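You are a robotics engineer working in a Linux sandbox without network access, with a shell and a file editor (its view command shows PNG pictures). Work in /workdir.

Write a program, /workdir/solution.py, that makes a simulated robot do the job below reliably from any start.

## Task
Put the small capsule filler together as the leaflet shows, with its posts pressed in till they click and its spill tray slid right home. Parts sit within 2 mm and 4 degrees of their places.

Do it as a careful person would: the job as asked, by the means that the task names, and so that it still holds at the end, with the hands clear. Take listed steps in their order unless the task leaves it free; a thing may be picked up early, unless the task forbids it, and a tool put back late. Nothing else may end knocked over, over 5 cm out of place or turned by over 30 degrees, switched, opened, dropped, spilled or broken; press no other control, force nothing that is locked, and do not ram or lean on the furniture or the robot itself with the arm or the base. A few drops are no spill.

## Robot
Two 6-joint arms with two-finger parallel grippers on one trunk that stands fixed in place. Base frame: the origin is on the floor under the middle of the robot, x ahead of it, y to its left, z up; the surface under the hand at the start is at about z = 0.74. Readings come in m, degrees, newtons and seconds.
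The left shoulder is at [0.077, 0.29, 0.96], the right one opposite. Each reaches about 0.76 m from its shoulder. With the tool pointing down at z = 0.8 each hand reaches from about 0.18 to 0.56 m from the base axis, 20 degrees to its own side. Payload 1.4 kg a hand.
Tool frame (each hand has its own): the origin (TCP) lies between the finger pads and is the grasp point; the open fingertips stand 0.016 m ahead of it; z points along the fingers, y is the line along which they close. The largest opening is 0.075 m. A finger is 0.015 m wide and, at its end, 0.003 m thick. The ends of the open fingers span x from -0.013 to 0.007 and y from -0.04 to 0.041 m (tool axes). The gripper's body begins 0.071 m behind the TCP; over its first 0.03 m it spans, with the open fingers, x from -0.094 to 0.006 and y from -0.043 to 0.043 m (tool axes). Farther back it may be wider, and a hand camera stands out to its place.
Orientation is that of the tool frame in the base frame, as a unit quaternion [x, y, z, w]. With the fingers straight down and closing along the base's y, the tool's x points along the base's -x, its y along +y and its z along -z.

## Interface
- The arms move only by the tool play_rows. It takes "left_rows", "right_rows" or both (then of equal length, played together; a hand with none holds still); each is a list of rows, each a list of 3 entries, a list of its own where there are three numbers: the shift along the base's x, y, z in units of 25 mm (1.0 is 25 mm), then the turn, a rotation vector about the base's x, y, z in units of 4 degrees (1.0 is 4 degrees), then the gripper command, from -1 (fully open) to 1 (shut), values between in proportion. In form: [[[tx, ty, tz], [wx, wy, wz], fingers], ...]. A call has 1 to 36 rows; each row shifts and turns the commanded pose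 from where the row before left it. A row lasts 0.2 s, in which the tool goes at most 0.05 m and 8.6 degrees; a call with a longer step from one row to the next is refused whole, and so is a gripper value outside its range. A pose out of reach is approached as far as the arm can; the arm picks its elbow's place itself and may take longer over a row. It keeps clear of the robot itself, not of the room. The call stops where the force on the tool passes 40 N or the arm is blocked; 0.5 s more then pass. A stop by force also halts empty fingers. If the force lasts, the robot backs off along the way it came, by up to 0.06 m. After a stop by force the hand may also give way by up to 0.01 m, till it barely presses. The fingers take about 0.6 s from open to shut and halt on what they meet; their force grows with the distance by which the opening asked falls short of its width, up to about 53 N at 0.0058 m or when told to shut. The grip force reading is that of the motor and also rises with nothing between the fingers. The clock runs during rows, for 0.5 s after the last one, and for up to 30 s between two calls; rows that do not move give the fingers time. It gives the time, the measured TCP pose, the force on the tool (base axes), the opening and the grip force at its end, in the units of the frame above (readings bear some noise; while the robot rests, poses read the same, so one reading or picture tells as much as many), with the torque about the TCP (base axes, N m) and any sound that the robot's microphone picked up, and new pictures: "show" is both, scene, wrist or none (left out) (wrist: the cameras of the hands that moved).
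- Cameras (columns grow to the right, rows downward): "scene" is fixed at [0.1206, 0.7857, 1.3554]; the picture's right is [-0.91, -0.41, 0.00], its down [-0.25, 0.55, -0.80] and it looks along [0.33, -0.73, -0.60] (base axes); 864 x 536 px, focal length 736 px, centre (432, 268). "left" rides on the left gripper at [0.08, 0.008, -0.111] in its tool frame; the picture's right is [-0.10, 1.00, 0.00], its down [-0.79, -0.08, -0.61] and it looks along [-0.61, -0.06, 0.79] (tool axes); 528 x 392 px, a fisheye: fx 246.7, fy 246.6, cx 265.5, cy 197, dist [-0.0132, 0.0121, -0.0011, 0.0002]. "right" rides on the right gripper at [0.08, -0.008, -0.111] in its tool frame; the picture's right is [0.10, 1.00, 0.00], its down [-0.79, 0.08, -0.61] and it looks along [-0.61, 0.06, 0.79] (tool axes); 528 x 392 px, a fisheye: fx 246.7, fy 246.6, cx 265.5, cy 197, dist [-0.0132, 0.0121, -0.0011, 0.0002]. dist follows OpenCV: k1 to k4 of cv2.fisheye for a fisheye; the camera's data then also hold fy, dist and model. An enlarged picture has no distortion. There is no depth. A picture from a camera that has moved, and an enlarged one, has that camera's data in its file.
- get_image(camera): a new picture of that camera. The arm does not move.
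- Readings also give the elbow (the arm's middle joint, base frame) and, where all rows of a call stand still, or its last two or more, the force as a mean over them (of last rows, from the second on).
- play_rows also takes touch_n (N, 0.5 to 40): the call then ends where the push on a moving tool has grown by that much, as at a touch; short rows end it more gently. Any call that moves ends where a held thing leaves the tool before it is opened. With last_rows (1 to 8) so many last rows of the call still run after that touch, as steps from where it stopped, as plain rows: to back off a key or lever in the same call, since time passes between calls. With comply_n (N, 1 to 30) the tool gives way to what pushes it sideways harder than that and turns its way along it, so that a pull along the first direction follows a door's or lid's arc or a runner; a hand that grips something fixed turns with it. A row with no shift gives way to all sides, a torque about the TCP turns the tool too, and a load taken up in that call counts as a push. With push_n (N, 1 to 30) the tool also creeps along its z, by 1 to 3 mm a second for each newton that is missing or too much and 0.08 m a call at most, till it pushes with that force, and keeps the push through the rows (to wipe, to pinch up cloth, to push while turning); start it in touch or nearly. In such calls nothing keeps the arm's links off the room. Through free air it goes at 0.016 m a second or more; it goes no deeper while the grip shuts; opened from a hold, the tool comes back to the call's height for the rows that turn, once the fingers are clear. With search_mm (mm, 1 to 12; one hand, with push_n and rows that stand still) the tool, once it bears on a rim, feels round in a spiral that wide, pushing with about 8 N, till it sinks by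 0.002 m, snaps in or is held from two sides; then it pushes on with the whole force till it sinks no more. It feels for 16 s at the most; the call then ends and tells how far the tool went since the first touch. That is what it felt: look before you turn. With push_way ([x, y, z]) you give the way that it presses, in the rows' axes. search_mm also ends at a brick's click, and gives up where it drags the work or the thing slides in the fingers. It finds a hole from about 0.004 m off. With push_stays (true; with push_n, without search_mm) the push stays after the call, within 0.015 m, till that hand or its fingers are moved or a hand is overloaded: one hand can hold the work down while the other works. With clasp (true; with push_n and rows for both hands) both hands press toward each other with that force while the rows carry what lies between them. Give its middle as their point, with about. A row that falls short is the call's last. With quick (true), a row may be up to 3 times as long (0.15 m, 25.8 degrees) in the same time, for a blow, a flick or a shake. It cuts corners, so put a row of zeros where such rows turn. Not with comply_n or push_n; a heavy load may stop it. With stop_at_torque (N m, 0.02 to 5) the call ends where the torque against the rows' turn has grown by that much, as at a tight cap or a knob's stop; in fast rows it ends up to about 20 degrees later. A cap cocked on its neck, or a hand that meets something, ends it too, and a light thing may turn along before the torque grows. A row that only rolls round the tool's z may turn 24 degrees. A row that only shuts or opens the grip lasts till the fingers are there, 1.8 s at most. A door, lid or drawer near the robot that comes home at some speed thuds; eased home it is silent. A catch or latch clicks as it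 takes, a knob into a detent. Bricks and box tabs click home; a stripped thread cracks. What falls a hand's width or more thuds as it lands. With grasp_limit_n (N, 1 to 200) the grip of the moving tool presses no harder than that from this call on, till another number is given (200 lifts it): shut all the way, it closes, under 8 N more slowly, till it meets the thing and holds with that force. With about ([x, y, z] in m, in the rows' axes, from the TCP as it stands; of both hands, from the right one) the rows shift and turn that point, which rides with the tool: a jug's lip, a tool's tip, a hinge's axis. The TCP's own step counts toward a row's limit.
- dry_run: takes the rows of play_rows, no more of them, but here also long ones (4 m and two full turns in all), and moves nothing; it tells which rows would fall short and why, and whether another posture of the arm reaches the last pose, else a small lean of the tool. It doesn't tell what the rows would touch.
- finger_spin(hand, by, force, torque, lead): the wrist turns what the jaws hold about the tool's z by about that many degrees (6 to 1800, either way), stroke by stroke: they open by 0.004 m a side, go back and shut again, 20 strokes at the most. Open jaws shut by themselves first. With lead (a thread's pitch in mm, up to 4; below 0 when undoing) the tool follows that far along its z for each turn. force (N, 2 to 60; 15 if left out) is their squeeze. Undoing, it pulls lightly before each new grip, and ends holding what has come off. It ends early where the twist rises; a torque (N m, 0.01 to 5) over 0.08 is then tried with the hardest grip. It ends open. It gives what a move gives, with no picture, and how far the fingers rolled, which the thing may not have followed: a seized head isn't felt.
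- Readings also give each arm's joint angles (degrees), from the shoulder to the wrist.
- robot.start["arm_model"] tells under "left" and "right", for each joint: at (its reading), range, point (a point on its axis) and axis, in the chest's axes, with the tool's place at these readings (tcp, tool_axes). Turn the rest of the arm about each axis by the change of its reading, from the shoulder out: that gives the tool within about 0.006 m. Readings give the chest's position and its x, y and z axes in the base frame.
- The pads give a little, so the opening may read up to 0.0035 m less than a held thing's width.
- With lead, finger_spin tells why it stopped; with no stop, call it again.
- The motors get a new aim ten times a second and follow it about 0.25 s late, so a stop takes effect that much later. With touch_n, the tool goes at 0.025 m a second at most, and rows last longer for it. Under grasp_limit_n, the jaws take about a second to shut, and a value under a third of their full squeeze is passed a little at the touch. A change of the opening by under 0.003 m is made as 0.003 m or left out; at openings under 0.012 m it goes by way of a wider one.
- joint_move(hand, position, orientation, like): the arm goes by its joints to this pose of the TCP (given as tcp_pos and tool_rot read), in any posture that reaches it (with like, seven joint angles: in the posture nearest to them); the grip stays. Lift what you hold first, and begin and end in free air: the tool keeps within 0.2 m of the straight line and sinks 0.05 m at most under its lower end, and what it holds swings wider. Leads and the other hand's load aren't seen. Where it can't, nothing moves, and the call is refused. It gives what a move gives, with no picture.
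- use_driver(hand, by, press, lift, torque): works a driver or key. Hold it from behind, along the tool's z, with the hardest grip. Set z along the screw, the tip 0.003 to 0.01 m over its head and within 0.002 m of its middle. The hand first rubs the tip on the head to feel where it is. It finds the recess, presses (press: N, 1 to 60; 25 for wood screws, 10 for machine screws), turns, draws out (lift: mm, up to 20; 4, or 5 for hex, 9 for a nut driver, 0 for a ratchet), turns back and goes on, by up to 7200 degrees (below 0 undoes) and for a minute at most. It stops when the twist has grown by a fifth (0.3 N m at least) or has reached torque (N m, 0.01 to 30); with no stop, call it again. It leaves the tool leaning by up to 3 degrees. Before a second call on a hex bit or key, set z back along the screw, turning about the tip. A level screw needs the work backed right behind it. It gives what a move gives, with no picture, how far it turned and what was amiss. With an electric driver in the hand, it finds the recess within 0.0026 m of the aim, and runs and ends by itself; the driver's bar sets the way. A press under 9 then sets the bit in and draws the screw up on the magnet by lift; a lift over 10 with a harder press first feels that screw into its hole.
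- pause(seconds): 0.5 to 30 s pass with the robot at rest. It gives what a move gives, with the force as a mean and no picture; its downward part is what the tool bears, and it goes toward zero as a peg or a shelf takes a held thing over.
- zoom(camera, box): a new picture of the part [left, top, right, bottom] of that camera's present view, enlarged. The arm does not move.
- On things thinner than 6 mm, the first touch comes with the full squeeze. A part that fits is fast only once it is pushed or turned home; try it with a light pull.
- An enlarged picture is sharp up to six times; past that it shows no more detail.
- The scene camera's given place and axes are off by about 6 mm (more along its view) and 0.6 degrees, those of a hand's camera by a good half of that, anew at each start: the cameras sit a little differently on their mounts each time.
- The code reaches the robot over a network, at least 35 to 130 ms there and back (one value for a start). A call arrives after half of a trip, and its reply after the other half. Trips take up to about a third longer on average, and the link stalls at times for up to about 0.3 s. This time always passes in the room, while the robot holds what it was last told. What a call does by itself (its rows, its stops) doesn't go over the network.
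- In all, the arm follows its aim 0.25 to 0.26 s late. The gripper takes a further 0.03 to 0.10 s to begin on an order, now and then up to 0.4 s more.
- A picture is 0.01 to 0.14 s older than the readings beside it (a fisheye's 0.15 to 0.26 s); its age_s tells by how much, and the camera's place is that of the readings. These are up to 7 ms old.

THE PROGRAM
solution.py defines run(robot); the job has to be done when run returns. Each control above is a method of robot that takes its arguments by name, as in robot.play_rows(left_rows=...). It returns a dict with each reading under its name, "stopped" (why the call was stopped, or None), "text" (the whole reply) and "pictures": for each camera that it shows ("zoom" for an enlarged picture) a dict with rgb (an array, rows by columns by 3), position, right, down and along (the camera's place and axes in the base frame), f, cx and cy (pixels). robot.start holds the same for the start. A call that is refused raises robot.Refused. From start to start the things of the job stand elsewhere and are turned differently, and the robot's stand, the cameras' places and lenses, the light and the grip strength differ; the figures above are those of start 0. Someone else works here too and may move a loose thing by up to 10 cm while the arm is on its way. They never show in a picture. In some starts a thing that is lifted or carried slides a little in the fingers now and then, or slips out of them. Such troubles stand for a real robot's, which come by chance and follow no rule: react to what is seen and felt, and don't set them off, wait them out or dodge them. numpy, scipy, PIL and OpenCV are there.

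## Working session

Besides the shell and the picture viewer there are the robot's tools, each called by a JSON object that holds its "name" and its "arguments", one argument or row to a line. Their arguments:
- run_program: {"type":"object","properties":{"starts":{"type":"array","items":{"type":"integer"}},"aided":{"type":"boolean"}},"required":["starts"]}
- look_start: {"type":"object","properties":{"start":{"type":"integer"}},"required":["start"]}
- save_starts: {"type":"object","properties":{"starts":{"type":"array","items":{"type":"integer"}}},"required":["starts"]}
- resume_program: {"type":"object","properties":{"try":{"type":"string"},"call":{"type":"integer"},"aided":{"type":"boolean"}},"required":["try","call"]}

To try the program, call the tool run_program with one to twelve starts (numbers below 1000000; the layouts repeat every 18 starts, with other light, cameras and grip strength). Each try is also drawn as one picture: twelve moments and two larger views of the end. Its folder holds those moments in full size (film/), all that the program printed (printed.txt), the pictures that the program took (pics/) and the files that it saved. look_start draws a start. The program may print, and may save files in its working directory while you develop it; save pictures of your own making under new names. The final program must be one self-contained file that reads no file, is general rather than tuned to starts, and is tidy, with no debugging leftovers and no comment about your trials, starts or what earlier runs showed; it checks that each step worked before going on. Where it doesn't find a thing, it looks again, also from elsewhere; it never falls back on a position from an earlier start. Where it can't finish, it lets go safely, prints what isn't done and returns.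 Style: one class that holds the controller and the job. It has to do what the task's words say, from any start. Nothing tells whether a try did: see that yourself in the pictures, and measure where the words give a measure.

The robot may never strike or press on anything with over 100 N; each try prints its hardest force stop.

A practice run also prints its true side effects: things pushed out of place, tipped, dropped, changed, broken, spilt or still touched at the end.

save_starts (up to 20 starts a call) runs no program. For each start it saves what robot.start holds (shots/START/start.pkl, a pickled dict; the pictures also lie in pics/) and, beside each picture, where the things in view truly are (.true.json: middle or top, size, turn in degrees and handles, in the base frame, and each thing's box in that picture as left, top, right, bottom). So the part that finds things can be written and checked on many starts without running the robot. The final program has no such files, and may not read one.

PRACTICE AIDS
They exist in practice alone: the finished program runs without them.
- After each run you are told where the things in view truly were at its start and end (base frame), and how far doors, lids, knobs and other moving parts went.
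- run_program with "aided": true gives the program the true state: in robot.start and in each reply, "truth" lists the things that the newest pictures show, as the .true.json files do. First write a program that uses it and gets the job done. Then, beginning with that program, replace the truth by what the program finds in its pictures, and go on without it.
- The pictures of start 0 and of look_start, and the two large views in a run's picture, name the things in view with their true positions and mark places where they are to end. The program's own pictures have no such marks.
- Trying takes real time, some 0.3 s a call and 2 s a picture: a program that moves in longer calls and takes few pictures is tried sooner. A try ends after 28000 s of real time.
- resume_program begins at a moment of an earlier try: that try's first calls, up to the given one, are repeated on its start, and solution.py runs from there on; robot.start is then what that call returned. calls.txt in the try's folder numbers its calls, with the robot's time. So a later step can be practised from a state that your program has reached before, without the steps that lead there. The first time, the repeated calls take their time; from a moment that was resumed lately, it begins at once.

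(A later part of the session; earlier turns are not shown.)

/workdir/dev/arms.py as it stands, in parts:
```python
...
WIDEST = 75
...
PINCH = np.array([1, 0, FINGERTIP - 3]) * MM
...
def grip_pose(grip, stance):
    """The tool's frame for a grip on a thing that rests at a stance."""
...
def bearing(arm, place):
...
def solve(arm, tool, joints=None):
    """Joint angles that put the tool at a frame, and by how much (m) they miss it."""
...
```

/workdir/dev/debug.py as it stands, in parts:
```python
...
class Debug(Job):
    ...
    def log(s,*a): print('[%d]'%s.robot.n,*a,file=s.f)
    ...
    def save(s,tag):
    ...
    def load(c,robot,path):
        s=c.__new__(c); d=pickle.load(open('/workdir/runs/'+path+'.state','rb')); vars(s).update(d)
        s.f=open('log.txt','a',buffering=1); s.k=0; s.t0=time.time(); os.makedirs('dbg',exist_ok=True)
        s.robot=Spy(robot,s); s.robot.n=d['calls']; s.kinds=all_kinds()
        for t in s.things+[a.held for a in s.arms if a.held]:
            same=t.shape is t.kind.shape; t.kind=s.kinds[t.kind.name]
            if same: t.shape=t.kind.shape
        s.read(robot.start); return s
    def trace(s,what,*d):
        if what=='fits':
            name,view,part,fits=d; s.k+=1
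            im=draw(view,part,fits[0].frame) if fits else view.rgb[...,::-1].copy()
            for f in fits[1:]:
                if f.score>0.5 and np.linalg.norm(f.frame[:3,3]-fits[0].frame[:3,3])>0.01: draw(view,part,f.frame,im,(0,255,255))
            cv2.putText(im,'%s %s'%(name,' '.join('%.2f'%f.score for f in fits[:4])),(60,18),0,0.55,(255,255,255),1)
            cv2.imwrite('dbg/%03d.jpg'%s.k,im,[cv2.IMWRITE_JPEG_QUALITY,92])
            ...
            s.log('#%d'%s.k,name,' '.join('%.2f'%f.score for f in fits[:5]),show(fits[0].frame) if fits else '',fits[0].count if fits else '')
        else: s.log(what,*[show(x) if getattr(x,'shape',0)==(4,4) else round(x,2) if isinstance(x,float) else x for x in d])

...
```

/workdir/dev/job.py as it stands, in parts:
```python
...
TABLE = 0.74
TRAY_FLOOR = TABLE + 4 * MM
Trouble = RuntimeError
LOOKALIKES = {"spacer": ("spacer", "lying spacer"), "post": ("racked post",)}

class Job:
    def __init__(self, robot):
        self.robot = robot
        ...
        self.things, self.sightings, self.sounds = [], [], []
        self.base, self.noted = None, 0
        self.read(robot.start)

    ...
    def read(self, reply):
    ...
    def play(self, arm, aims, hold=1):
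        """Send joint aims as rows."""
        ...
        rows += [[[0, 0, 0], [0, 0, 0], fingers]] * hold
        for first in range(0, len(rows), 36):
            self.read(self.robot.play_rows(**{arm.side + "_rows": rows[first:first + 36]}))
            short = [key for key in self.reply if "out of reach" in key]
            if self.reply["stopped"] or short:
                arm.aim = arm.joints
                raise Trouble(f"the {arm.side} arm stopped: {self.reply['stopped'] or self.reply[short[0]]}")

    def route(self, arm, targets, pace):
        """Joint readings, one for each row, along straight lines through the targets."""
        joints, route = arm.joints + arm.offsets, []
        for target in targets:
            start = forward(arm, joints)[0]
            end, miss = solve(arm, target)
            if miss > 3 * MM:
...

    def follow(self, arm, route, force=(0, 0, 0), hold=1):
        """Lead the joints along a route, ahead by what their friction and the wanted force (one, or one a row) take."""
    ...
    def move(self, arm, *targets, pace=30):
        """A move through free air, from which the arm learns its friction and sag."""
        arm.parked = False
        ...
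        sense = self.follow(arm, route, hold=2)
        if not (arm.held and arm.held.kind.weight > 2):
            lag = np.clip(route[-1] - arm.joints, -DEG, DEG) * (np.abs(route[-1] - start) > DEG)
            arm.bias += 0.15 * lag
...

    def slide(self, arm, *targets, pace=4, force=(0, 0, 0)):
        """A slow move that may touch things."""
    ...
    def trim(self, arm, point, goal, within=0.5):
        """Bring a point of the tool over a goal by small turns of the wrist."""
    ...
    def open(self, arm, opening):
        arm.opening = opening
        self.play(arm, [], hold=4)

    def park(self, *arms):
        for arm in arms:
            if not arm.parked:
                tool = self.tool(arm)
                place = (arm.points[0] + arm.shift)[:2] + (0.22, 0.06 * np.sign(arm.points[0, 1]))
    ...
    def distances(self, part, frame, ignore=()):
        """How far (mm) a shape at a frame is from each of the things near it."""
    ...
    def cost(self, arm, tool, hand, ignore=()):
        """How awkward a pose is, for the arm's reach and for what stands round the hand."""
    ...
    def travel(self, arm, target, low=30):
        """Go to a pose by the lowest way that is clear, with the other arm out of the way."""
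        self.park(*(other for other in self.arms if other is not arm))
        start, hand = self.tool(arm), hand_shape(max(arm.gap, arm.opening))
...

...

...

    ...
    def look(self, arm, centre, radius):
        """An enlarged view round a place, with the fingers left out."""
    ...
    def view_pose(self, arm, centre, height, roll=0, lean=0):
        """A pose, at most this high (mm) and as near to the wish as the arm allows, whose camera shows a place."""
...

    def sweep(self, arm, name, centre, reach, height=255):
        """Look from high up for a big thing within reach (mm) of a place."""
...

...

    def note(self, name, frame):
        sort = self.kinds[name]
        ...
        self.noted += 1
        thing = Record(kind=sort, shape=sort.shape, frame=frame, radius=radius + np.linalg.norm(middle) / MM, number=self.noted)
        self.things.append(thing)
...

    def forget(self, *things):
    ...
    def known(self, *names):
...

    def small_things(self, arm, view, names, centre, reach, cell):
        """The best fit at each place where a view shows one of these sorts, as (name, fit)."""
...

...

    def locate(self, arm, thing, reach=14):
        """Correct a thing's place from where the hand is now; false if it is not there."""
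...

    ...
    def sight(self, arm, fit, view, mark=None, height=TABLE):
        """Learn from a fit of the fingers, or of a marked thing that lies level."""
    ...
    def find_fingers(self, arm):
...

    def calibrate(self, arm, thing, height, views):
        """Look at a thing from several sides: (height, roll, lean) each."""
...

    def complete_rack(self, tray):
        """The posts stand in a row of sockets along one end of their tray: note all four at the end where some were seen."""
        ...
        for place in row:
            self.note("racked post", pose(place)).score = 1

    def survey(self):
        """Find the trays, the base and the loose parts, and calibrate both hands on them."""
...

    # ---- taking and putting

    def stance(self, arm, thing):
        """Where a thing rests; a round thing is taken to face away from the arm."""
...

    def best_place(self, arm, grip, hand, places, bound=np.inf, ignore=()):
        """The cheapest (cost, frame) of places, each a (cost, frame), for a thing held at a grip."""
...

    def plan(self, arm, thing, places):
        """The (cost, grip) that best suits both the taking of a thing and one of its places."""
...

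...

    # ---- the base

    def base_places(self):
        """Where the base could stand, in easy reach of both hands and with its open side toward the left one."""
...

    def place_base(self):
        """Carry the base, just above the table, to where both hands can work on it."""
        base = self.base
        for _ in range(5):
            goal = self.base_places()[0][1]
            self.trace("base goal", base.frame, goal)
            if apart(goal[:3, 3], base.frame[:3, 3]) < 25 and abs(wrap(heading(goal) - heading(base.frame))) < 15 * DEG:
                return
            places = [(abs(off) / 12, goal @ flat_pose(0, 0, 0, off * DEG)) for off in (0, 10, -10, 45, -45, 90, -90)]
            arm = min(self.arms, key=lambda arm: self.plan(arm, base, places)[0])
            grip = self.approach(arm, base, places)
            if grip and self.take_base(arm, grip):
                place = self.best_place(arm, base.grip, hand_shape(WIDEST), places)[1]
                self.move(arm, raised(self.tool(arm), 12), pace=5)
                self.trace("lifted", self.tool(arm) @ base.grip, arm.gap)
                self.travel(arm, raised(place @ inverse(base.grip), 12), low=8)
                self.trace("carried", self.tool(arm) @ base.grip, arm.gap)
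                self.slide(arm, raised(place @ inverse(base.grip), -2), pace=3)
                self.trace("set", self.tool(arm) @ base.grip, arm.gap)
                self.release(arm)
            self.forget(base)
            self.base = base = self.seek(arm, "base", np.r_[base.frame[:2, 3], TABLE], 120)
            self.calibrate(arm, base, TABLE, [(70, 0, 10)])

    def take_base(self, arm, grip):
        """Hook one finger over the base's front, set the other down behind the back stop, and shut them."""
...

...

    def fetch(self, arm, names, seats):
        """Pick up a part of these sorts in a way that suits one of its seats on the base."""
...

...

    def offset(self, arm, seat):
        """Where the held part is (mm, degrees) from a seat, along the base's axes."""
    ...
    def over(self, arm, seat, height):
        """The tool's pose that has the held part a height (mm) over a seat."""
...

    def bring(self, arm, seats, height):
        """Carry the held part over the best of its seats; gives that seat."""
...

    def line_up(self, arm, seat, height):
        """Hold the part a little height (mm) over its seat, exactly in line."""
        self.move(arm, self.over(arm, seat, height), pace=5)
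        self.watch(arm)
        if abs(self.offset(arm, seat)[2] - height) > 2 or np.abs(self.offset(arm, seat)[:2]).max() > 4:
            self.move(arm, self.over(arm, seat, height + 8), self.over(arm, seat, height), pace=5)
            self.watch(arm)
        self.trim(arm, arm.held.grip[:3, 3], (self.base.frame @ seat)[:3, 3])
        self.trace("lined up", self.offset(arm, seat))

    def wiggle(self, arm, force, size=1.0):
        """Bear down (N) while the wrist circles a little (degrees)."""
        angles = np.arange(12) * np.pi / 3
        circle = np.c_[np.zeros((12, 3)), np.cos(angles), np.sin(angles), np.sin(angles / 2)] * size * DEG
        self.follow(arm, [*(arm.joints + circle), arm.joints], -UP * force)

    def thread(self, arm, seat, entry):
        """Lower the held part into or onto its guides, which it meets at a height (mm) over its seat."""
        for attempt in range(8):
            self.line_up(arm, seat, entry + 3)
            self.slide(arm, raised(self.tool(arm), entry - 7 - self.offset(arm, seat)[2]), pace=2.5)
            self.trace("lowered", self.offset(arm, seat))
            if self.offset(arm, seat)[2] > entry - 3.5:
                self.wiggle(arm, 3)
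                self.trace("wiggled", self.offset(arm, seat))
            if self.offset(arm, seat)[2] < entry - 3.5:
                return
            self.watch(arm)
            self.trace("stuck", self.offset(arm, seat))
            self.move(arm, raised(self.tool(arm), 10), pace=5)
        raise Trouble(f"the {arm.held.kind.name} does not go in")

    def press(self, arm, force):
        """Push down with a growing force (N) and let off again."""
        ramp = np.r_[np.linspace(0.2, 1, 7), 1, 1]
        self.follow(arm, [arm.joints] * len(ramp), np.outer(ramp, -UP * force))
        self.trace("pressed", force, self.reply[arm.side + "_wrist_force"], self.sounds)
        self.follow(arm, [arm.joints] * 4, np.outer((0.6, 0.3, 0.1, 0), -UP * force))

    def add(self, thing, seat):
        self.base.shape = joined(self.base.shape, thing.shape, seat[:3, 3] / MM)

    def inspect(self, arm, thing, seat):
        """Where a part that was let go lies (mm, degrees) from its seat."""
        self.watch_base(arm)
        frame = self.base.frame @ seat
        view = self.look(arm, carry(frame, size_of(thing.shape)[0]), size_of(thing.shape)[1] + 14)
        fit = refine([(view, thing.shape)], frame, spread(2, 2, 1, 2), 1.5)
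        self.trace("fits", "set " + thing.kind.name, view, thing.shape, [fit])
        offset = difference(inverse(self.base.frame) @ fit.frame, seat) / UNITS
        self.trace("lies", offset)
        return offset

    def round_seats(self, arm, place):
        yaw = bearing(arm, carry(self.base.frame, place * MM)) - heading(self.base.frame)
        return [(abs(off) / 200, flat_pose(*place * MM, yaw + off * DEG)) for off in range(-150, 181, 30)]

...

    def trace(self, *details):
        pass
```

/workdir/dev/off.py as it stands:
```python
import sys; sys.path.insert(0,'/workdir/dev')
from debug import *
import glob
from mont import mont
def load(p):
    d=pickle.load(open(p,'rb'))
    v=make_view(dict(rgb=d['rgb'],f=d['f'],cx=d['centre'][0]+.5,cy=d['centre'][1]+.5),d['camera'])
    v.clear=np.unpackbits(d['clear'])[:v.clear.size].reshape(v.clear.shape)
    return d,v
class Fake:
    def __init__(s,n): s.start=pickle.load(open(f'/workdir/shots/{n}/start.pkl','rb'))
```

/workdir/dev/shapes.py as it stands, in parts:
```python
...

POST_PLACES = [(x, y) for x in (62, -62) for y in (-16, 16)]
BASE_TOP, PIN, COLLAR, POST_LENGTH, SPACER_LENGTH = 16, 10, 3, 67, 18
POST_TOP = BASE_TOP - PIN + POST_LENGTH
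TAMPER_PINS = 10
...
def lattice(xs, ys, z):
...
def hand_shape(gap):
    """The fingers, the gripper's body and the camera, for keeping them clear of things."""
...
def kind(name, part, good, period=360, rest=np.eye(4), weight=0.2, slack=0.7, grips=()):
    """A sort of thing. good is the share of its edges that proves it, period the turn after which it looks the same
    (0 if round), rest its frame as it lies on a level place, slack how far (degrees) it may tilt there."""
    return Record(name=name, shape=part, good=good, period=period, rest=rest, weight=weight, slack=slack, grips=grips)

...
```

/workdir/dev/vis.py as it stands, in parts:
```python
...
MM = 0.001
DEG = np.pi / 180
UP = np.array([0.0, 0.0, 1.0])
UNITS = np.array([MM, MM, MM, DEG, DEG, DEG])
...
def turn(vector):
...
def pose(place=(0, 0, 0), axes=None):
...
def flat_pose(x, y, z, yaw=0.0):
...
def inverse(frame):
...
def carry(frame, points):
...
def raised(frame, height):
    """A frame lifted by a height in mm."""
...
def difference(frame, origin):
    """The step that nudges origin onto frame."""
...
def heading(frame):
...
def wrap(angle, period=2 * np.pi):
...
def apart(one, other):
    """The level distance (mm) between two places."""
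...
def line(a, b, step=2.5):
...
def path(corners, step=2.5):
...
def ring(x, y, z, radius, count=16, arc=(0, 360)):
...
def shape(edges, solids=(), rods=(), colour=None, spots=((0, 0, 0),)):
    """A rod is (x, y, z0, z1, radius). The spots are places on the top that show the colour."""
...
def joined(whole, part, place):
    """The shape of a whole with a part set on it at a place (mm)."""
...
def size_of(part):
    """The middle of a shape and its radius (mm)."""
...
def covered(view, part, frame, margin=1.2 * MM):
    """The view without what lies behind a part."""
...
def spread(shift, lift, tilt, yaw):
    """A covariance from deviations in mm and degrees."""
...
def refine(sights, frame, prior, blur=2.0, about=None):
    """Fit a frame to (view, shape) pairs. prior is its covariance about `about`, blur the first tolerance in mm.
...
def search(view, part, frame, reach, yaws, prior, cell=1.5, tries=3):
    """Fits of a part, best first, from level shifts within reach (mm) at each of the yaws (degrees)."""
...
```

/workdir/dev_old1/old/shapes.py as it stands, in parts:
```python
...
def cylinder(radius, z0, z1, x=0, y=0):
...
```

```bash
cd /workdir && python3 - <<'E'
p='dev/job.py'; s=open(p).read()
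def rep(a,b):
    global s
    assert s.count(a)==1,(s.count(a),a)
    s=s.replace(a,b)
def section(start,end,new):
    global s
    a=s.index(start); b=s.index(end,a); s=s[:a]+new+s[b:]
rep('''LOOKALIKES = {"spacer": ("spacer", "lying spacer"), "post": ("racked post",)}''',
'''SMALL = {"post": ("racked post", "lying post"), "spacer": ("spacer", "lying spacer")}
AWKWARD = 9''')
rep('''        self.base, self.noted = None, 0
''','''        self.base, self.noted, self.last_seen = None, 0, {}
        self.steps = self.leaflet()
''')
section('''        for first in range(0, len(rows), 36):''','''    def route(''','''        for first in range(0, len(rows), 36):
            self.read(self.robot.play_rows(**{arm.side + "_rows": rows[first:first + 36]}))
            reasons = [self.reply["stopped"]] + [text for key, text in self.reply.items() if "out of reach" in key]
            if any(reasons):
                arm.aim, arm.adrift = arm.joints, True
                raise Trouble(f"the {arm.side} arm stopped: {next(filter(None, reasons))}")
        if self.has_dropped(arm):
            raise Trouble(f"the {arm.held.kind.name} slipped out of the fingers")

    def has_dropped(self, arm):
        return arm.held is not None and arm.gap < arm.held.gap - 3

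''')
rep('''        if not (arm.held and arm.held.kind.weight > 2):
''','''        if arm.adrift:
            arm.aim, arm.adrift = arm.aim + arm.joints - route[-1], False
        elif not (arm.held and arm.held.kind.weight > 2):
''')
rep('''from which the arm learns its friction and sag."""''','''from which the arm learns its friction and sag, or after a stop what it is told."""''')
rep('''        self.play(arm, [], hold=4)

''','''        self.play(arm, [], hold=4)

    def other(self, arm):
        return self.left if arm is self.right else self.right

''')
rep('''self.park(*(other for other in self.arms if other is not arm))''','''self.park(self.other(arm))''')
section('''    def sweep(''','''    def note(''','''    def sweep(self, arm, name, centre, reach, height):
        """Look from high up for a big thing within reach (mm) of a place, and note it."""
        sort = self.kinds[name]
        size = size_of(sort.shape)[1]
        self.travel(arm, self.view_pose(arm, centre, height))
        view = self.look(arm, centre, min(reach + size, 280))
        fit = self.fits(arm, view, sort, pose(centre), reach, range(0, sort.period, 3), max(2.5, size / 50), 5)[0]
        if fit.score > sort.good:
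            self.note(name, fit.frame, fit.score)

    def comb(self, arm, names, centre):
        """Note the small things of these sorts that lie round a place."""
        self.travel(arm, self.view_pose(arm, centre, 170))
        view, found = self.look(arm, centre, 140), []
        for thing in self.things:
            if thing.radius > 45 and "post" not in thing.kind.name and thing.kind.name != "plate tray":
                view = covered(view, thing.shape, thing.frame)
        for name in names:
            sort = self.kinds[name]
            yaws = range(0, sort.period, int(120 / size_of(sort.shape)[1]) + 1)
            found += [(name, fit) for fit in self.fits(arm, view, sort, pose(centre) @ sort.rest, 120, yaws, 1.0, 7) if fit.score > sort.good]
        for name, fit in found:
            thing = self.note(name, fit.frame, fit.score)
            twins = [twin for twin in self.known(*names, "socket", "nothing") if apart(self.middle(twin), self.middle(thing)) < 14]
            self.forget(*sorted(twins, key=lambda twin: twin.score - twin.kind.good)[:-1])

    def seek(self, arm, name, centre, reach=130, count=1):
        """Look for things of a sort till so many are known: round a place first, then all over the bench."""
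        names = SMALL.get(name, (name,))
        near = [centre + np.r_[shift, 0] * MM for shift in ((0, 0), (-70, 0), (50, 80), (50, -80), (-50, 120), (-50, -120))]
        far = [np.array((x, y, centre[2])) for x in (0.3, 0.48) for y in np.arange(-0.45, 0.46, 0.15)]
        for k, place in enumerate(near + sorted(far, key=lambda place: apart(place, centre))):
            if len(self.known(*names)) >= count:
                break
            looker = arm if apart(place, arm.points[0]) < max(500, apart(place, self.other(arm).points[0])) else self.other(arm)
            try:
                self.comb(looker, names, place) if name in SMALL else self.sweep(looker, name, place, reach, 160 if k else 255)
            except Trouble as trouble:
                self.recover(trouble)
        if not self.known(*names):
            raise Trouble(f"the {name} was not found")
        return self.known(*names)[0]

''')
rep('''    def note(self, name, frame):''','''    def note(self, name, frame, score=1.0):''')
rep('''radius=radius + np.linalg.norm(middle) / MM, number=self.noted)''','''score=score, number=self.noted,
                       radius=radius + np.linalg.norm(middle) / MM, guided=False)''')
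section('''    def small_things(''','''    def locate(''','')
section('''    def calibrate(''','''    def complete_rack(''','''    def calibrate(self, arm, name, centre, views):
        """Find a thing that lies level at the height of a place and look at it from several sides: (height, roll, lean) each."""
        for view_height, roll, lean in views:
            thing = self.seek(arm, name, centre, 170)
            self.travel(arm, self.view_pose(arm, self.middle(thing), view_height, roll, lean))
            view = self.look(arm, self.middle(thing), size_of(thing.shape)[1] + 30)
            yaws = [flip + yaw for flip in ((0, 180) if name == "base" else (0,)) for yaw in range(-9, 10, 3)]
            fit = self.fits(arm, view, thing.kind, thing.frame, 45, yaws, 2, 5)[0]
            if fit.score < thing.kind.good:
                self.forget(thing)
                continue
            settled = sum(sighting.arm is arm for sighting in self.sightings) > 3
            if settled and apart(fit.frame[:3, 3], thing.frame[:3, 3]) > 20 or abs(wrap(heading(fit.frame) - heading(thing.frame))) > 1:
                thing.number = self.noted = self.noted + 1
            thing.frame = self.sight(arm, fit, view, thing.number, centre[2])
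        return self.seek(arm, name, centre, 170)

''')
rep('''            self.note("racked post", pose(place)).score = 1''','''            self.note("racked post", pose(place))''')
section('''    def survey(''','''    # ---- taking and putting''','''    def survey_tray(self, arm, name, parts):
        """Find an arm's tray and the big parts on it, and calibrate the arm on the first of them; gives the floor's middle."""
        self.park(*self.arms)
        self.find_fingers(arm)
        tray = self.seek(arm, name, np.array([0.41, arm.points[0, 1], TABLE]), 160)
        self.forget(tray)
        centre = np.r_[tray.frame[:2, 3], TRAY_FLOOR]
        self.calibrate(arm, parts[0], centre, [(160, 0, 0), (100, 70, 0), (100, -70, 0), (100, 0, 20), (100, 0, 0)])
        tray = self.seek(arm, name, np.r_[centre[:2], TABLE], 60)
        tray.frame = flat_pose(*tray.frame[:2, 3], TABLE, heading(tray.frame))
        for part in parts:
            self.seek(arm, part, centre, 170)
        return np.r_[tray.frame[:2, 3], TRAY_FLOOR]

    def survey(self):
        """Find the trays, the base and the loose parts, and calibrate both hands on them."""
        self.things = []
        plates = self.survey_tray(self.right, "plate tray", ("red plate", "yellow plate", "blue plate", "tamper"))
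        posts = self.survey_tray(self.left, "post tray", ("spill tray",))
        self.last_seen = {step.name: posts if step.arm is self.left else plates for step in self.steps}
        for x, y in ((-90, 100), (90, 100), (90, -100), (-90, -100)):
            self.comb(self.left, SMALL["spacer"] + ("racked post",), posts + np.array([x, y, 0]) * MM)
        self.complete_rack(self.known("post tray")[0])
        for arm in self.arms:
            self.base = self.calibrate(arm, "base", np.r_[(plates + posts)[:2] / 2, TABLE], [(75, 0, 0), (80, 60, 0), (80, -60, 0), (70, 0, 20)])

''')
section('''    def stance(''','''    def best_place(''','''    def stance(self, arm, sort, frame):
        """Where a thing at a frame rests; a round thing is taken to face away from the arm."""
        stance = frame @ inverse(sort.rest)
        return stance if sort.period else stance @ flat_pose(0, 0, 0, bearing(arm, stance[:3, 3]) - heading(stance))

''')
section('''    def plan(''','''    # ---- the base''','''    def plan(self, arm, thing, places, frame=None):
        """The (cost, grip) that best suits both the taking of a thing, where it is or at a frame, and one of its places."""
        stance = self.stance(arm, thing.kind, thing.frame if frame is None else frame)
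        hands, options = {opening: hand_shape(opening) for opening in {grip.opening for grip in thing.kind.grips}}, []
        for grip in thing.kind.grips:
            tool = grip_pose(grip, stance)
            options.append((grip.cost + self.cost(arm, tool, hands[grip.opening], [thing]), grip, tool))
        best = (np.inf, None)
        for price, grip, tool in sorted(options, key=lambda option: option[0]):
            if price < best[0]:
                hold = inverse(tool) @ stance @ thing.kind.rest
                more, place = self.best_place(arm, hold, hands[grip.opening], places, best[0] - price, [thing])
                best = best if place is None else (price + more, grip)
        return best

    def approach(self, arm, thing, places):
        """Hover over a thing and see that it is still there; gives the grip, or None if the thing is gone."""
        for _ in range(4):
            price, grip = self.plan(arm, thing, places)
            if price > 3 * AWKWARD:
                raise Trouble(f"there is no way to take the {thing.kind.name}")
            self.trace("grip", thing.kind.name, price, grip.heading, grip.lean)
            tool = grip_pose(grip, self.stance(arm, thing.kind, thing.frame))
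            hover = (carry(thing.frame, thing.shape.points)[:, 2].max() - carry(tool, PINCH)[2]) / MM + 8
            arm.opening = grip.opening
            self.travel(arm, raised(tool, hover + 17))
            if not self.locate(arm, thing):
                return None
            truer = grip_pose(grip, self.stance(arm, thing.kind, thing.frame))
            if np.abs(difference(truer, tool) / UNITS).max() < 8:
                self.move(arm, raised(truer, hover), pace=12)
                return grip if self.locate(arm, thing, 6) else None
        return None

    def take(self, arm, thing, grip):
        """Go down round a thing and shut the fingers on it; false if they came up empty."""
        stance = self.stance(arm, thing.kind, thing.frame)
        tool, frame = grip_pose(grip, stance), stance @ thing.kind.rest
        self.move(arm, raised(tool, 4), pace=8)
        self.trim(arm, PINCH, carry(tool, PINCH), 1.2)
        self.slide(arm, tool, pace=3)
        if difference(self.tool(arm), tool)[2] > 1.5 * MM:
            self.slide(arm, raised(tool, -1.5), pace=3)
        self.trace("at grip", difference(self.tool(arm), tool) / UNITS)
        return self.shut(arm, thing, frame, grip)

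    def shut(self, arm, thing, frame, grip):
        self.open(arm, 0)
        self.trace("gap", arm.gap, grip.width)
        if not max(3.5, grip.width - 6) < arm.gap < grip.width + 2:
            self.open(arm, grip.opening)
            self.rise(arm)
            return False
        pinched = carry(inverse(frame), carry(grip_pose(grip, frame @ inverse(thing.kind.rest)), PINCH))
        thing.grip, thing.gap, thing.opening = inverse(self.tool(arm)) @ frame, arm.gap, grip.opening
        thing.grip[1, 3] -= carry(thing.grip, pinched)[1]
        self.forget(thing)
        if thing.kind.name == "racked post":
            self.note("socket", thing.frame)
            thing.kind, thing.shape = self.kinds["post"], self.kinds["post"].shape
        arm.held, thing.score = thing, 0
        return True

    def release(self, arm, rise=30):
        """Open the fingers and lift them off; gives the thing."""
        thing = arm.held
        thing.frame, arm.held = self.tool(arm) @ thing.grip, None
        arm.opening = min(thing.opening, thing.gap + 12)
        self.follow(arm, [arm.joints] * 3)
        self.move(arm, raised(self.tool(arm), rise), pace=8)
        return thing

    def rise(self, arm):
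        """Lift the hand straight up till it and its load clear the posts."""
        tool = self.tool(arm)
        lowest = carry(tool @ arm.held.grip, arm.held.shape.points)[:, 2].min() if arm.held else carry(tool, PINCH)[2]
        height = POST_TOP + 18 - (lowest - TABLE) / MM
        if height > 0:
            self.move(arm, raised(tool, height), pace=8)

    def free_places(self, thing):
        """(cost, frame) of a few clear places on the trays where a thing could be laid, turned every way."""
        sort, spots = thing.kind, []
        if sort.name == "post":
            return [(0, socket.frame @ flat_pose(0, 0, 0, yaw * DEG)) for socket in self.known("socket") for yaw in range(0, 360, 30)]
        trays, size = self.known("post tray", "plate tray"), size_of(sort.shape)[1]
        disc = shape([ring(0, 0, 5, size)], [cylinder(size, 0, 20)])
        for tray in trays:
            steps = np.linspace(size - 115, 115 - size, 7)
            for place in carry(tray.frame, np.array(lattice(steps, steps, 4)) * MM):
                near = np.array(self.distances(disc, pose(place), [thing, *trays]))
                reach = min(apart(place, arm.points[0]) for arm in self.arms)
                spots.append((4 * np.exp(-near / 12).sum() + ((reach - 340) / 80) ** 2 + apart(place, thing.frame[:3, 3]) / 400, place))
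        chosen = []
        for price, place in sorted(spots, key=lambda spot: spot[0]):
            if len(chosen) < 4 and all(apart(place, other) > 70 for _, other in chosen):
                chosen.append((price, place))
        return [(price, flat_pose(*place, yaw * DEG) @ sort.rest) for price, place in chosen for yaw in range(0, 360, 30)]

    def put_down(self, arm, places):
        """Lay the held thing at the best of some places, and note it there."""
        held = arm.held
        place = self.best_place(arm, held.grip, hand_shape(held.opening), places)[1]
        if place is None:
            place = self.tool(arm) @ held.grip
            place = raised(place, (TRAY_FLOOR - carry(place, held.shape.points)[:, 2].min()) / MM)
        tool = place @ inverse(held.grip)
        self.travel(arm, raised(tool, 20))
        self.slide(arm, raised(tool, -2), pace=3)
        self.note("racked post" if held.kind.name == "post" else held.kind.name, place)
        self.forget(*(socket for socket in self.known("socket") if apart(socket.frame[:3, 3], place[:3, 3]) < 5))
        self.release(arm)

    def recover(self, trouble):
        """After a mishap: take note of a lost part, leave one that is in its guides, and lift the hands clear."""
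        print("Trying again:", trouble)
        self.trace("TROUBLE", str(trouble))
        for arm in self.arms:
            try:
                if self.has_dropped(arm):
                    self.last_seen[arm.held.kind.part] = np.r_[(self.tool(arm) @ arm.held.grip)[:2, 3], TRAY_FLOOR]
                    arm.held = None
                elif arm.held and (arm.held.guided or arm.held is self.base):
                    self.release(arm)
                if not arm.parked:
                    self.rise(arm)
            except (Trouble, self.robot.Refused) as further:
                print("And:", further)

''')
section('''    def place_base(''','''    def take_base(''','''    def place_base(self):
        """Carry the base, just above the table, to where both hands can work on it."""
        arm = self.left
        for _ in range(5):
            if not self.known("base"):
                self.base = self.calibrate(arm, "base", np.r_[self.base.frame[:2, 3], TABLE], [(70, 0, 10)])
            base, goal = self.base, self.base_places()[0][1]
            self.trace("base goal", base.frame, goal)
            if apart(goal[:3, 3], base.frame[:3, 3]) < 25 and abs(wrap(heading(goal) - heading(base.frame))) < 15 * DEG:
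                return
            places = [(abs(off) / 12, goal @ flat_pose(0, 0, 0, off * DEG)) for off in (0, 10, -10, 45, -45, 90, -90)]
            arm = min(self.arms, key=lambda arm: self.plan(arm, base, places)[0])
            grip = self.approach(arm, base, places)
            if grip and self.take_base(arm, grip):
                tool = self.best_place(arm, base.grip, hand_shape(WIDEST), places + [(99, base.frame)])[1] @ inverse(base.grip)
                self.move(arm, raised(self.tool(arm), 12), pace=5)
                self.travel(arm, raised(tool, 12), low=8)
                self.slide(arm, raised(tool, -2), pace=3)
                self.release(arm)
            self.forget(base)
        raise Trouble("the base could not be set in place")

''')
section('''    def fetch(''','''    def offset(''','''    def fetch(self, step):
        """Pick up a part in a way that suits one of its seats, laying it out afresh first if there is no such way."""
        places = [(price, self.base.frame @ seat) for price, seat in step.seats]
        needed = sum(other.name == step.name and not other.done for other in self.steps)
        for _ in range(6):
            self.seek(step.arm, step.name, self.last_seen[step.name], count=needed)
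            things = sorted(self.known(*SMALL.get(step.name, (step.name,))), key=lambda thing: thing.kind.good - thing.score)[:needed]
            thing = min(things, key=lambda thing: ("lying" in thing.kind.name, apart(thing.frame[:3, 3], self.base.frame[:3, 3])))
            arm, goals = step.arm, places
            if thing.kind.name == "lying spacer":
                ends = (thing.frame, thing.frame @ pose((0, 0, SPACER_LENGTH * MM), turn((np.pi, 0, 0))))
                thing.frame = min(ends, key=lambda frame: self.plan(arm, thing, places, frame)[0])
            price = self.plan(arm, thing, places)[0]
            if price > AWKWARD and thing.kind.name != "racked post":
                stops = [(cost + self.plan(arm, thing, places, frame)[0], frame) for cost, frame in self.free_places(thing)]
                prices = [self.plan(each, thing, stops)[0] for each in self.arms]
                self.trace("relay", price, prices)
                if min(prices) < price:
                    arm, goals = self.arms[np.argmin(prices)], stops
            grip = self.approach(arm, thing, goals)
            self.last_seen[step.name] = np.r_[self.middle(thing)[:2], TRAY_FLOOR]
            if grip and self.take(arm, thing, grip):
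                self.move(arm, raised(self.tool(arm), 24), pace=6)
                self.watch_held(arm)
                if goals is places:
                    return
                self.put_down(arm, goals)
            self.forget(thing)
        raise Trouble(f"the {step.name} could not be taken")

    def watch_held(self, arm):
        """See how the held part sits in the fingers, and whether it has slid there; gives the view."""
        held, tool = arm.held, self.tool(arm)
        frame, pinch = tool @ held.grip, tool @ pose(PINCH)
        middle, radius = size_of(held.shape)
        view = self.look(arm, carry(frame, middle), radius + 14)
        mapping = np.kron(np.eye(2), tool[:3, :3])
        mapping[:3, 3:] = np.cross(tool[:3, :3].T, frame[:3, 3] - pinch[:3, 3]).T
        snug, loose = (mapping @ np.diag(np.square(play * UNITS)) @ mapping.T for play in ((1.5, 0.7, 1.2, 0.8, 1.2, 1), (4, 0.7, 4, 1, 6, 1)))
        fit = max((refine([(view, held.shape)], frame, snug, blur) for blur in (1, 2.5)), key=lambda fit: fit.score)
        if fit.score < max(held.kind.good + 0.05, 0.88 * held.score):
            slips = [pose(np.array([x, 0, z]) * MM, turn((0, pitch * DEG, 0))) for x, z in ((0, 0), (4, 3), (-4, -3), (0, 7), (8, 6), (-8, -6), (3, 12))
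                     for pitch in (0, 7, -7, 15, -15, 25, -25, 36, -36)]
            rough = max((refine([(view, held.shape)], pinch @ slip @ inverse(pinch) @ frame, loose, 3) for slip in slips), key=lambda fit: fit.score)
            slid = refine([(view, held.shape)], rough.frame, snug, 1)
            self.trace("slid?", fit.score, slid.score, np.linalg.solve(mapping, difference(slid.frame, frame)) / UNITS)
            fit = slid if slid.score > fit.score + 0.05 else fit
        self.trace("fits", "held " + held.kind.name, view, held.shape, [fit])
        self.trace("in hand", np.linalg.solve(mapping, difference(fit.frame, frame)) / UNITS, arm.gap)
        if fit.score < 0.6 * held.kind.good:
            raise Trouble(f"the {held.kind.name} can't be made out in the fingers")
        held.grip, held.score = inverse(tool) @ fit.frame, fit.score
        return view

    def watch_base(self, arm, reach, part, frame, views=()):
        """Correct the base's place from where the hand is now, looking past a part at a frame."""
        base = self.base
        views = [covered(view, part, frame) for view in (self.look(arm, self.middle(base), 100 + reach), *views)]
        level, prior = flat_pose(*base.frame[:2, 3], TABLE, heading(base.frame)), spread(6, 2.5, 0.7, 3)
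        guesses = [base.frame]
        if reach:
            yaws = range(-6, 7, 3) if reach < 40 else range(-45, 46, 3)
            guesses += [fit.frame for fit in search(views[0], base.shape, level, reach, yaws, prior, 1.5, 2)]
        fit = max((refine([(view, base.shape) for view in views], guess, prior, 1.5) for guess in guesses), key=lambda fit: fit.score)
        self.trace("fits", "assembly", views[0], base.shape, [fit])
        if fit.score > 0.38:
            base.frame = fit.frame
        return fit.score > 0.38

    def watch(self, arm, reach=0):
        """See both the held part and the base, searching farther for the base if it has moved."""
        view = self.watch_held(arm)
        if not any(self.watch_base(arm, each, arm.held.shape, self.tool(arm) @ arm.held.grip, [view]) for each in (reach, 30, 110)):
            raise Trouble("the base is not where it stood")

''')
section('''    def bring(''','''    def line_up(''','''    def bring(self, step):
        """Carry the held part over the best of its seats; gives that seat."""
        arm = step.arm
        hand = hand_shape(min(arm.held.opening, arm.held.gap + 12))
        price, frame = self.best_place(arm, arm.held.grip, hand, [(price, self.base.frame @ seat) for price, seat in step.seats])
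        self.trace("bring", price)
        if price > 3 * AWKWARD:
            raise Trouble(f"the {step.name} can't be brought to its place")
        seat = inverse(self.base.frame) @ frame
        self.travel(arm, self.over(arm, seat, step.entry - seat[2, 3] / MM + 20))
        self.watch(arm, 16)
        return seat

''')
section('''    def line_up(''','''    def wiggle(''','''    def line_up(self, arm, seat, height):
        """Hold the part a little height (mm) over its seat, exactly in line."""
        for attempt in range(3):
            self.move(arm, *(self.over(arm, seat, height + more) for more in ((8, 0) if attempt else (0,))), pace=5)
            self.watch(arm)
            if (np.abs(self.offset(arm, seat) - (0, 0, height, 0, 0, 0)) < (4, 4, 2.5, 2.2, 2.2, 2.2)).all():
                break
        self.trim(arm, arm.held.grip[:3, 3], (self.base.frame @ seat)[:3, 3])
        self.trace("lined up", self.offset(arm, seat))

    def lower(self, arm, seat, height, pace=2.5):
        self.slide(arm, raised(self.tool(arm), height - self.offset(arm, seat)[2]), pace=pace)
        self.trace("lowered", height, self.offset(arm, seat))

''')
section('''    def thread(''','''    def trace(''','''    def thread(self, arm, seat, entry):
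        """Lower the held part into or onto its guides, which it meets at a height (mm) over its seat."""
        for along, across in ((0, 0), (0, 0), (1.3, 0), (-1.3, 0), (0, 1), (0, -1), (2.6, 0), (-2.6, 0)):
            axes = self.base.frame[:3, :3].T @ turn(UP * heading(self.tool(arm)))
            self.line_up(arm, pose(axes @ (along, across, 0) * MM) @ seat, entry + 3.5)
            self.lower(arm, seat, entry - 8)
            if self.offset(arm, seat)[2] > entry - 4:
                self.wiggle(arm, 3)
                self.trace("wiggled", self.offset(arm, seat))
            self.watch(arm)
            if self.offset(arm, seat)[2] < entry - 4 and np.abs(self.offset(arm, seat)[:2]).max() < 3.5:
                return
            self.trace("STUCK", self.offset(arm, seat))
            self.move(arm, raised(self.tool(arm), entry + 10 - self.offset(arm, seat)[2]), pace=5)
        raise Trouble(f"the {arm.held.kind.name} does not go in")

    def press(self, arm, seat):
        """Push a post down, harder each time, till it clicks."""
        ramp = np.r_[np.linspace(0.2, 1, 9), 1, 1, 0.6, 0.3, 0.1, 0]
        for force in (24, 29, 34):
            if not self.sounds:
                self.follow(arm, [arm.joints] * len(ramp), np.outer(ramp, -UP * force))
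                self.trace("pressed", force, self.offset(arm, seat), self.sounds)

    def settle(self, arm, seat):
        """Lead a part down its guides, jiggling it where it binds."""
        for depth in (1, -1, -3):
            self.lower(arm, seat, depth, 4)
            if self.offset(arm, seat)[2] < 3.5:
                return
            self.wiggle(arm, 3)

    def slide_in(self, arm, seat):
        """Push the spill tray along its rails till it meets the back stop."""
        for beyond in range(8):
            before = self.offset(arm, seat)[1]
            goal = min(before + 20, 1 + beyond / 2)
            self.slide(arm, self.over(arm, pose((0, goal * MM, 0)) @ seat, -1.5), pace=3)
            self.watch(arm, 12)
            _, depth, height = self.offset(arm, seat)[:3]
            self.trace("slid", self.offset(arm, seat))
            if not arm.held.guided and (depth < -46 or height > 3):
                self.slide(arm, self.over(arm, pose((0, -60 * MM, 0)) @ seat, 0), pace=3)
                raise Trouble("the spill tray missed its rails")
            arm.held.guided = True
            if goal > 0 and depth > -0.7:
                return

    def inspect(self, step):
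        """Look for a part in its guides; gives the thing, or None if it is not there. Its offset from home is noted."""
        arm, sort = step.arm, self.kinds[step.name]
        middle, radius = size_of(sort.shape)
        for outlook in (None, (85, 0, 15), (85, 45, 15), (85, -45, 15)):
            home = self.base.frame @ step.home
            if outlook:
                arm.opening = WIDEST
                self.travel(arm, self.view_pose(arm, carry(home, middle), *outlook))
            elif apart(self.tool(arm)[:3, 3], home[:3, 3]) > 70:
                continue
            if not any(self.watch_base(arm, reach, sort.shape, home) for reach in (12, 110)):
                continue
            home, way = self.base.frame @ step.home, self.base.frame[:3, :3] @ step.way * MM
            view = self.look(arm, carry(home, middle) + way * step.run / 2, radius + step.run / 2 + 8)
            prior = spread(0.4, 0.4, 1.5, 1)
            prior[:3, :3] += 9 * np.outer(way, way)
            fits = [refine([(view, sort.shape)], pose(way * out) @ home, prior, 1.5) for out in np.arange(0, step.run + 2, 3)]
            fit = max(fits, key=lambda fit: fit.score)
            self.trace("fits", "set " + step.name, view, sort.shape, [fit])
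            if fit.score > 0.9 * sort.good:
                step.offset = difference(inverse(self.base.frame) @ fit.frame, step.home) / UNITS
                self.trace("lies", step.offset)
                thing = self.note(step.name, fit.frame, fit.score)
                self.forget(thing)
                thing.guided = step.offset[:3] @ step.way < step.run - 3
                return thing
        return None

    def leaflet(self):
        """The steps in their order. A part meets its guides at the height entry and runs along them to its home (mm)."""
        def step(name, arm, place, entry, yaws, lifts=(0,), play=1.8):
            home = pose(np.array(place) * MM)
            seats = [(abs(yaw) / 200 * (len(yaws) > 2) + lift / 20, raised(home, lift) @ flat_pose(0, 0, 0, (yaw + 90 * (len(yaws) > 2)) * DEG))
                     for yaw in yaws for lift in lifts]
            return Record(name=name, arm=arm, home=home, entry=entry, seats=seats, way=UP, run=entry - place[2], play=play, done=False)

        spill = step("spill tray", self.left, (0, 0.25, BASE_TOP), BASE_TOP, [0], play=1.0)
        spill.seats, spill.way, spill.run = [(0, pose((0, -58 * MM, 0)) @ spill.home)], np.array([0, -1, 0]), 48
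        steps, height, any_way = [spill], BASE_TOP + COLLAR + SPACER_LENGTH, range(-150, 181, 30)
        steps += [step("post", self.left, (x, y, BASE_TOP - PIN), BASE_TOP, any_way, play=0.7) for x, y in POST_PLACES]
        steps += [step("spacer", self.left, (x, y, BASE_TOP + COLLAR), POST_TOP, any_way, (0, 22, 42)) for x, y in POST_PLACES]
        for colour, thickness in (("blue", 9), ("yellow", 9), ("red", 12)):
            steps.append(step(colour + " plate", self.right, (0, 0, height), POST_TOP, (0, 180)))
            height += thickness
        return steps + [step("tamper", self.right, (0, 0, height - TAMPER_PINS), height, (0, 180))]

    def lead_in(self, step, thing):
        """Get hold of a step's part in its guides, taking it where it already is or bringing it there; gives its seat."""
        arm = step.arm
        if thing:
            grip = self.approach(arm, thing, [(0, thing.frame)])
            if not (grip and self.take(arm, thing, grip)):
                raise Trouble(f"the {step.name} could not be taken again")
            if thing.guided:
                self.watch(arm)
                return step.home @ flat_pose(0, 0, 0, heading(self.tool(arm) @ thing.grip) - heading(self.base.frame)) if not thing.kind.period else step.home
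            self.move(arm, raised(self.tool(arm), 15), pace=6)
        elif not arm.held:
            self.fetch(step)
        seat = self.bring(step)
        if step.name == "spill tray":
            self.line_up(arm, seat, 3)
            self.lower(arm, seat, -2)
            return step.home
        self.thread(arm, seat, step.entry - seat[2, 3] / MM)
        arm.held.guided = True
        return seat

    def install(self, step, look_first=False):
        """Carry out one step of the leaflet and see that the part sits as it should, trying again where it doesn't."""
        arm, self.sounds, pressed = step.arm, [], 0
        drive = {"spill tray": self.slide_in, "post": self.press}.get(step.name, self.settle)
        for attempt in range(10):
            try:
                thing = self.inspect(step) if (attempt or look_first) and not arm.held else None
                if thing and step.name == "post":
                    step.done = bool(self.sounds) or pressed > 1 and step.offset[2] < step.play
                elif thing:
                    step.done = step.offset[:3] @ step.way < step.play and np.abs(step.offset[3:5]).max() < 3
                if step.done:
                    return
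                seat = self.lead_in(step, thing)
                self.sounds = []
                drive(arm, seat)
                pressed += 1
                self.release(arm, max(30, POST_TOP + 12 - (carry(self.tool(arm), PINCH)[2] - TABLE) / MM))
            except (Trouble, self.robot.Refused) as trouble:
                self.recover(trouble)
                if arm.held and attempt % 2:
                    self.put_down(arm, self.free_places(arm.held))
        raise Trouble(f"the {step.name} could not be fitted")

    def persist(self, action):
        for attempt in range(3):
            try:
                return action()
            except (Trouble, self.robot.Refused) as trouble:
                self.recover(trouble)
        raise Trouble("the work could not be set up")

    def assemble(self):
        self.persist(self.survey)
        self.trace("save", "survey")
        self.persist(self.place_base)
        self.work()

    def work(self):
        for step in self.steps:
            if not step.done:
                self.trace("save", "step%d" % self.steps.index(step))
                self.install(step)
                self.base.shape = joined(self.base.shape, self.kinds[step.name].shape, step.home[:3, 3] / MM)
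        self.trace("save", "all")
        self.steps[0].done = False
        self.install(self.steps[0], look_first=True)

    def leave(self):
        """Lay down whatever is still held and take both hands clear."""
        for arm in self.arms:
            for _ in range(3):
                try:
                    if arm.held:
                        self.put_down(arm, self.free_places(arm.held))
                    self.park(arm)
                except (Trouble, self.robot.Refused) as trouble:
                    self.recover(trouble)

''')
s=s.replace('self.trace("save", "step%d" % self.steps.index(step))','self.trace("save", "step%d" % [each is step for each in self.steps].index(True))')
s=s.replace('self.known(*names, "socket", "nothing")','self.known(*names, "socket")')
open(p,'w').write(s)
p='dev/shapes.py'; s=open(p).read()
rep('POST_PLACES = [(x, y) for x in (62, -62) for y in (-16, 16)]','POST_PLACES = [(x, y) for y in (-16, 16) for x in (62, -62)]')
rep('''    return Record(name=name, shape=part, good=good, period=period, rest=rest, weight=weight, slack=slack, grips=grips)''',
'''    return Record(name=name, part=name.replace("lying ", "").replace("racked ", ""), shape=part, good=good, period=period,
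                  rest=rest, weight=weight, slack=slack, grips=grips)''')
open(p,'w').write(s)
p='dev/debug.py'; s=open(p).read()
rep("""        else: s.log(what""","""        elif what=='save': s.save(d[0]); s.log('cpu %.0f real %.0f sim %.0f'%(time.process_time(),time.time()-s.t0,s.reply['time']))
        else: s.log(what""")
rep("""s.read(robot.start); return s""","""done=[x.done for x in s.steps]; s.steps=s.leaflet()
        for x,k in zip(s.steps,done): x.done=k
        s.read(robot.start); return s""")
open(p,'w').write(s)
E
cat > solution.py <<'E'
import sys; sys.path.insert(0,'/workdir/dev')
from debug import *
@guard
def run(robot):
    s=Debug(robot); s.keep=1
    try: s.assemble(); s.log('DONE')
    except Trouble as e: s.log('FAILED',e); print('FAILED',e)
    s.leave()
E
cd dev && python3 -c "
from off import *
j=Job(Fake(0)); print([(s.name,s.run,len(s.seats)) for s in j.steps])"; df -h /workdir | tail -1; free -m | head -2
```

```text
[('spill tray', 48, 1), ('post', 10, 12), ('post', 10, 12), ('post', 10, 12), ('post', 10, 12), ('spacer', 54, 36), ('spacer', 54, 36), ('spacer', 54, 36), ('spacer', 54, 36), ('blue plate', 36, 2), ('yellow plate', 27, 2), ('red plate', 18, 2), ('tamper', 10, 2)]
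/dev/vda        252G  2.7G   79G   4% /
               total        used        free      shared  buff/cache   available
Mem:            3984         351        3569          13         285        3632
```

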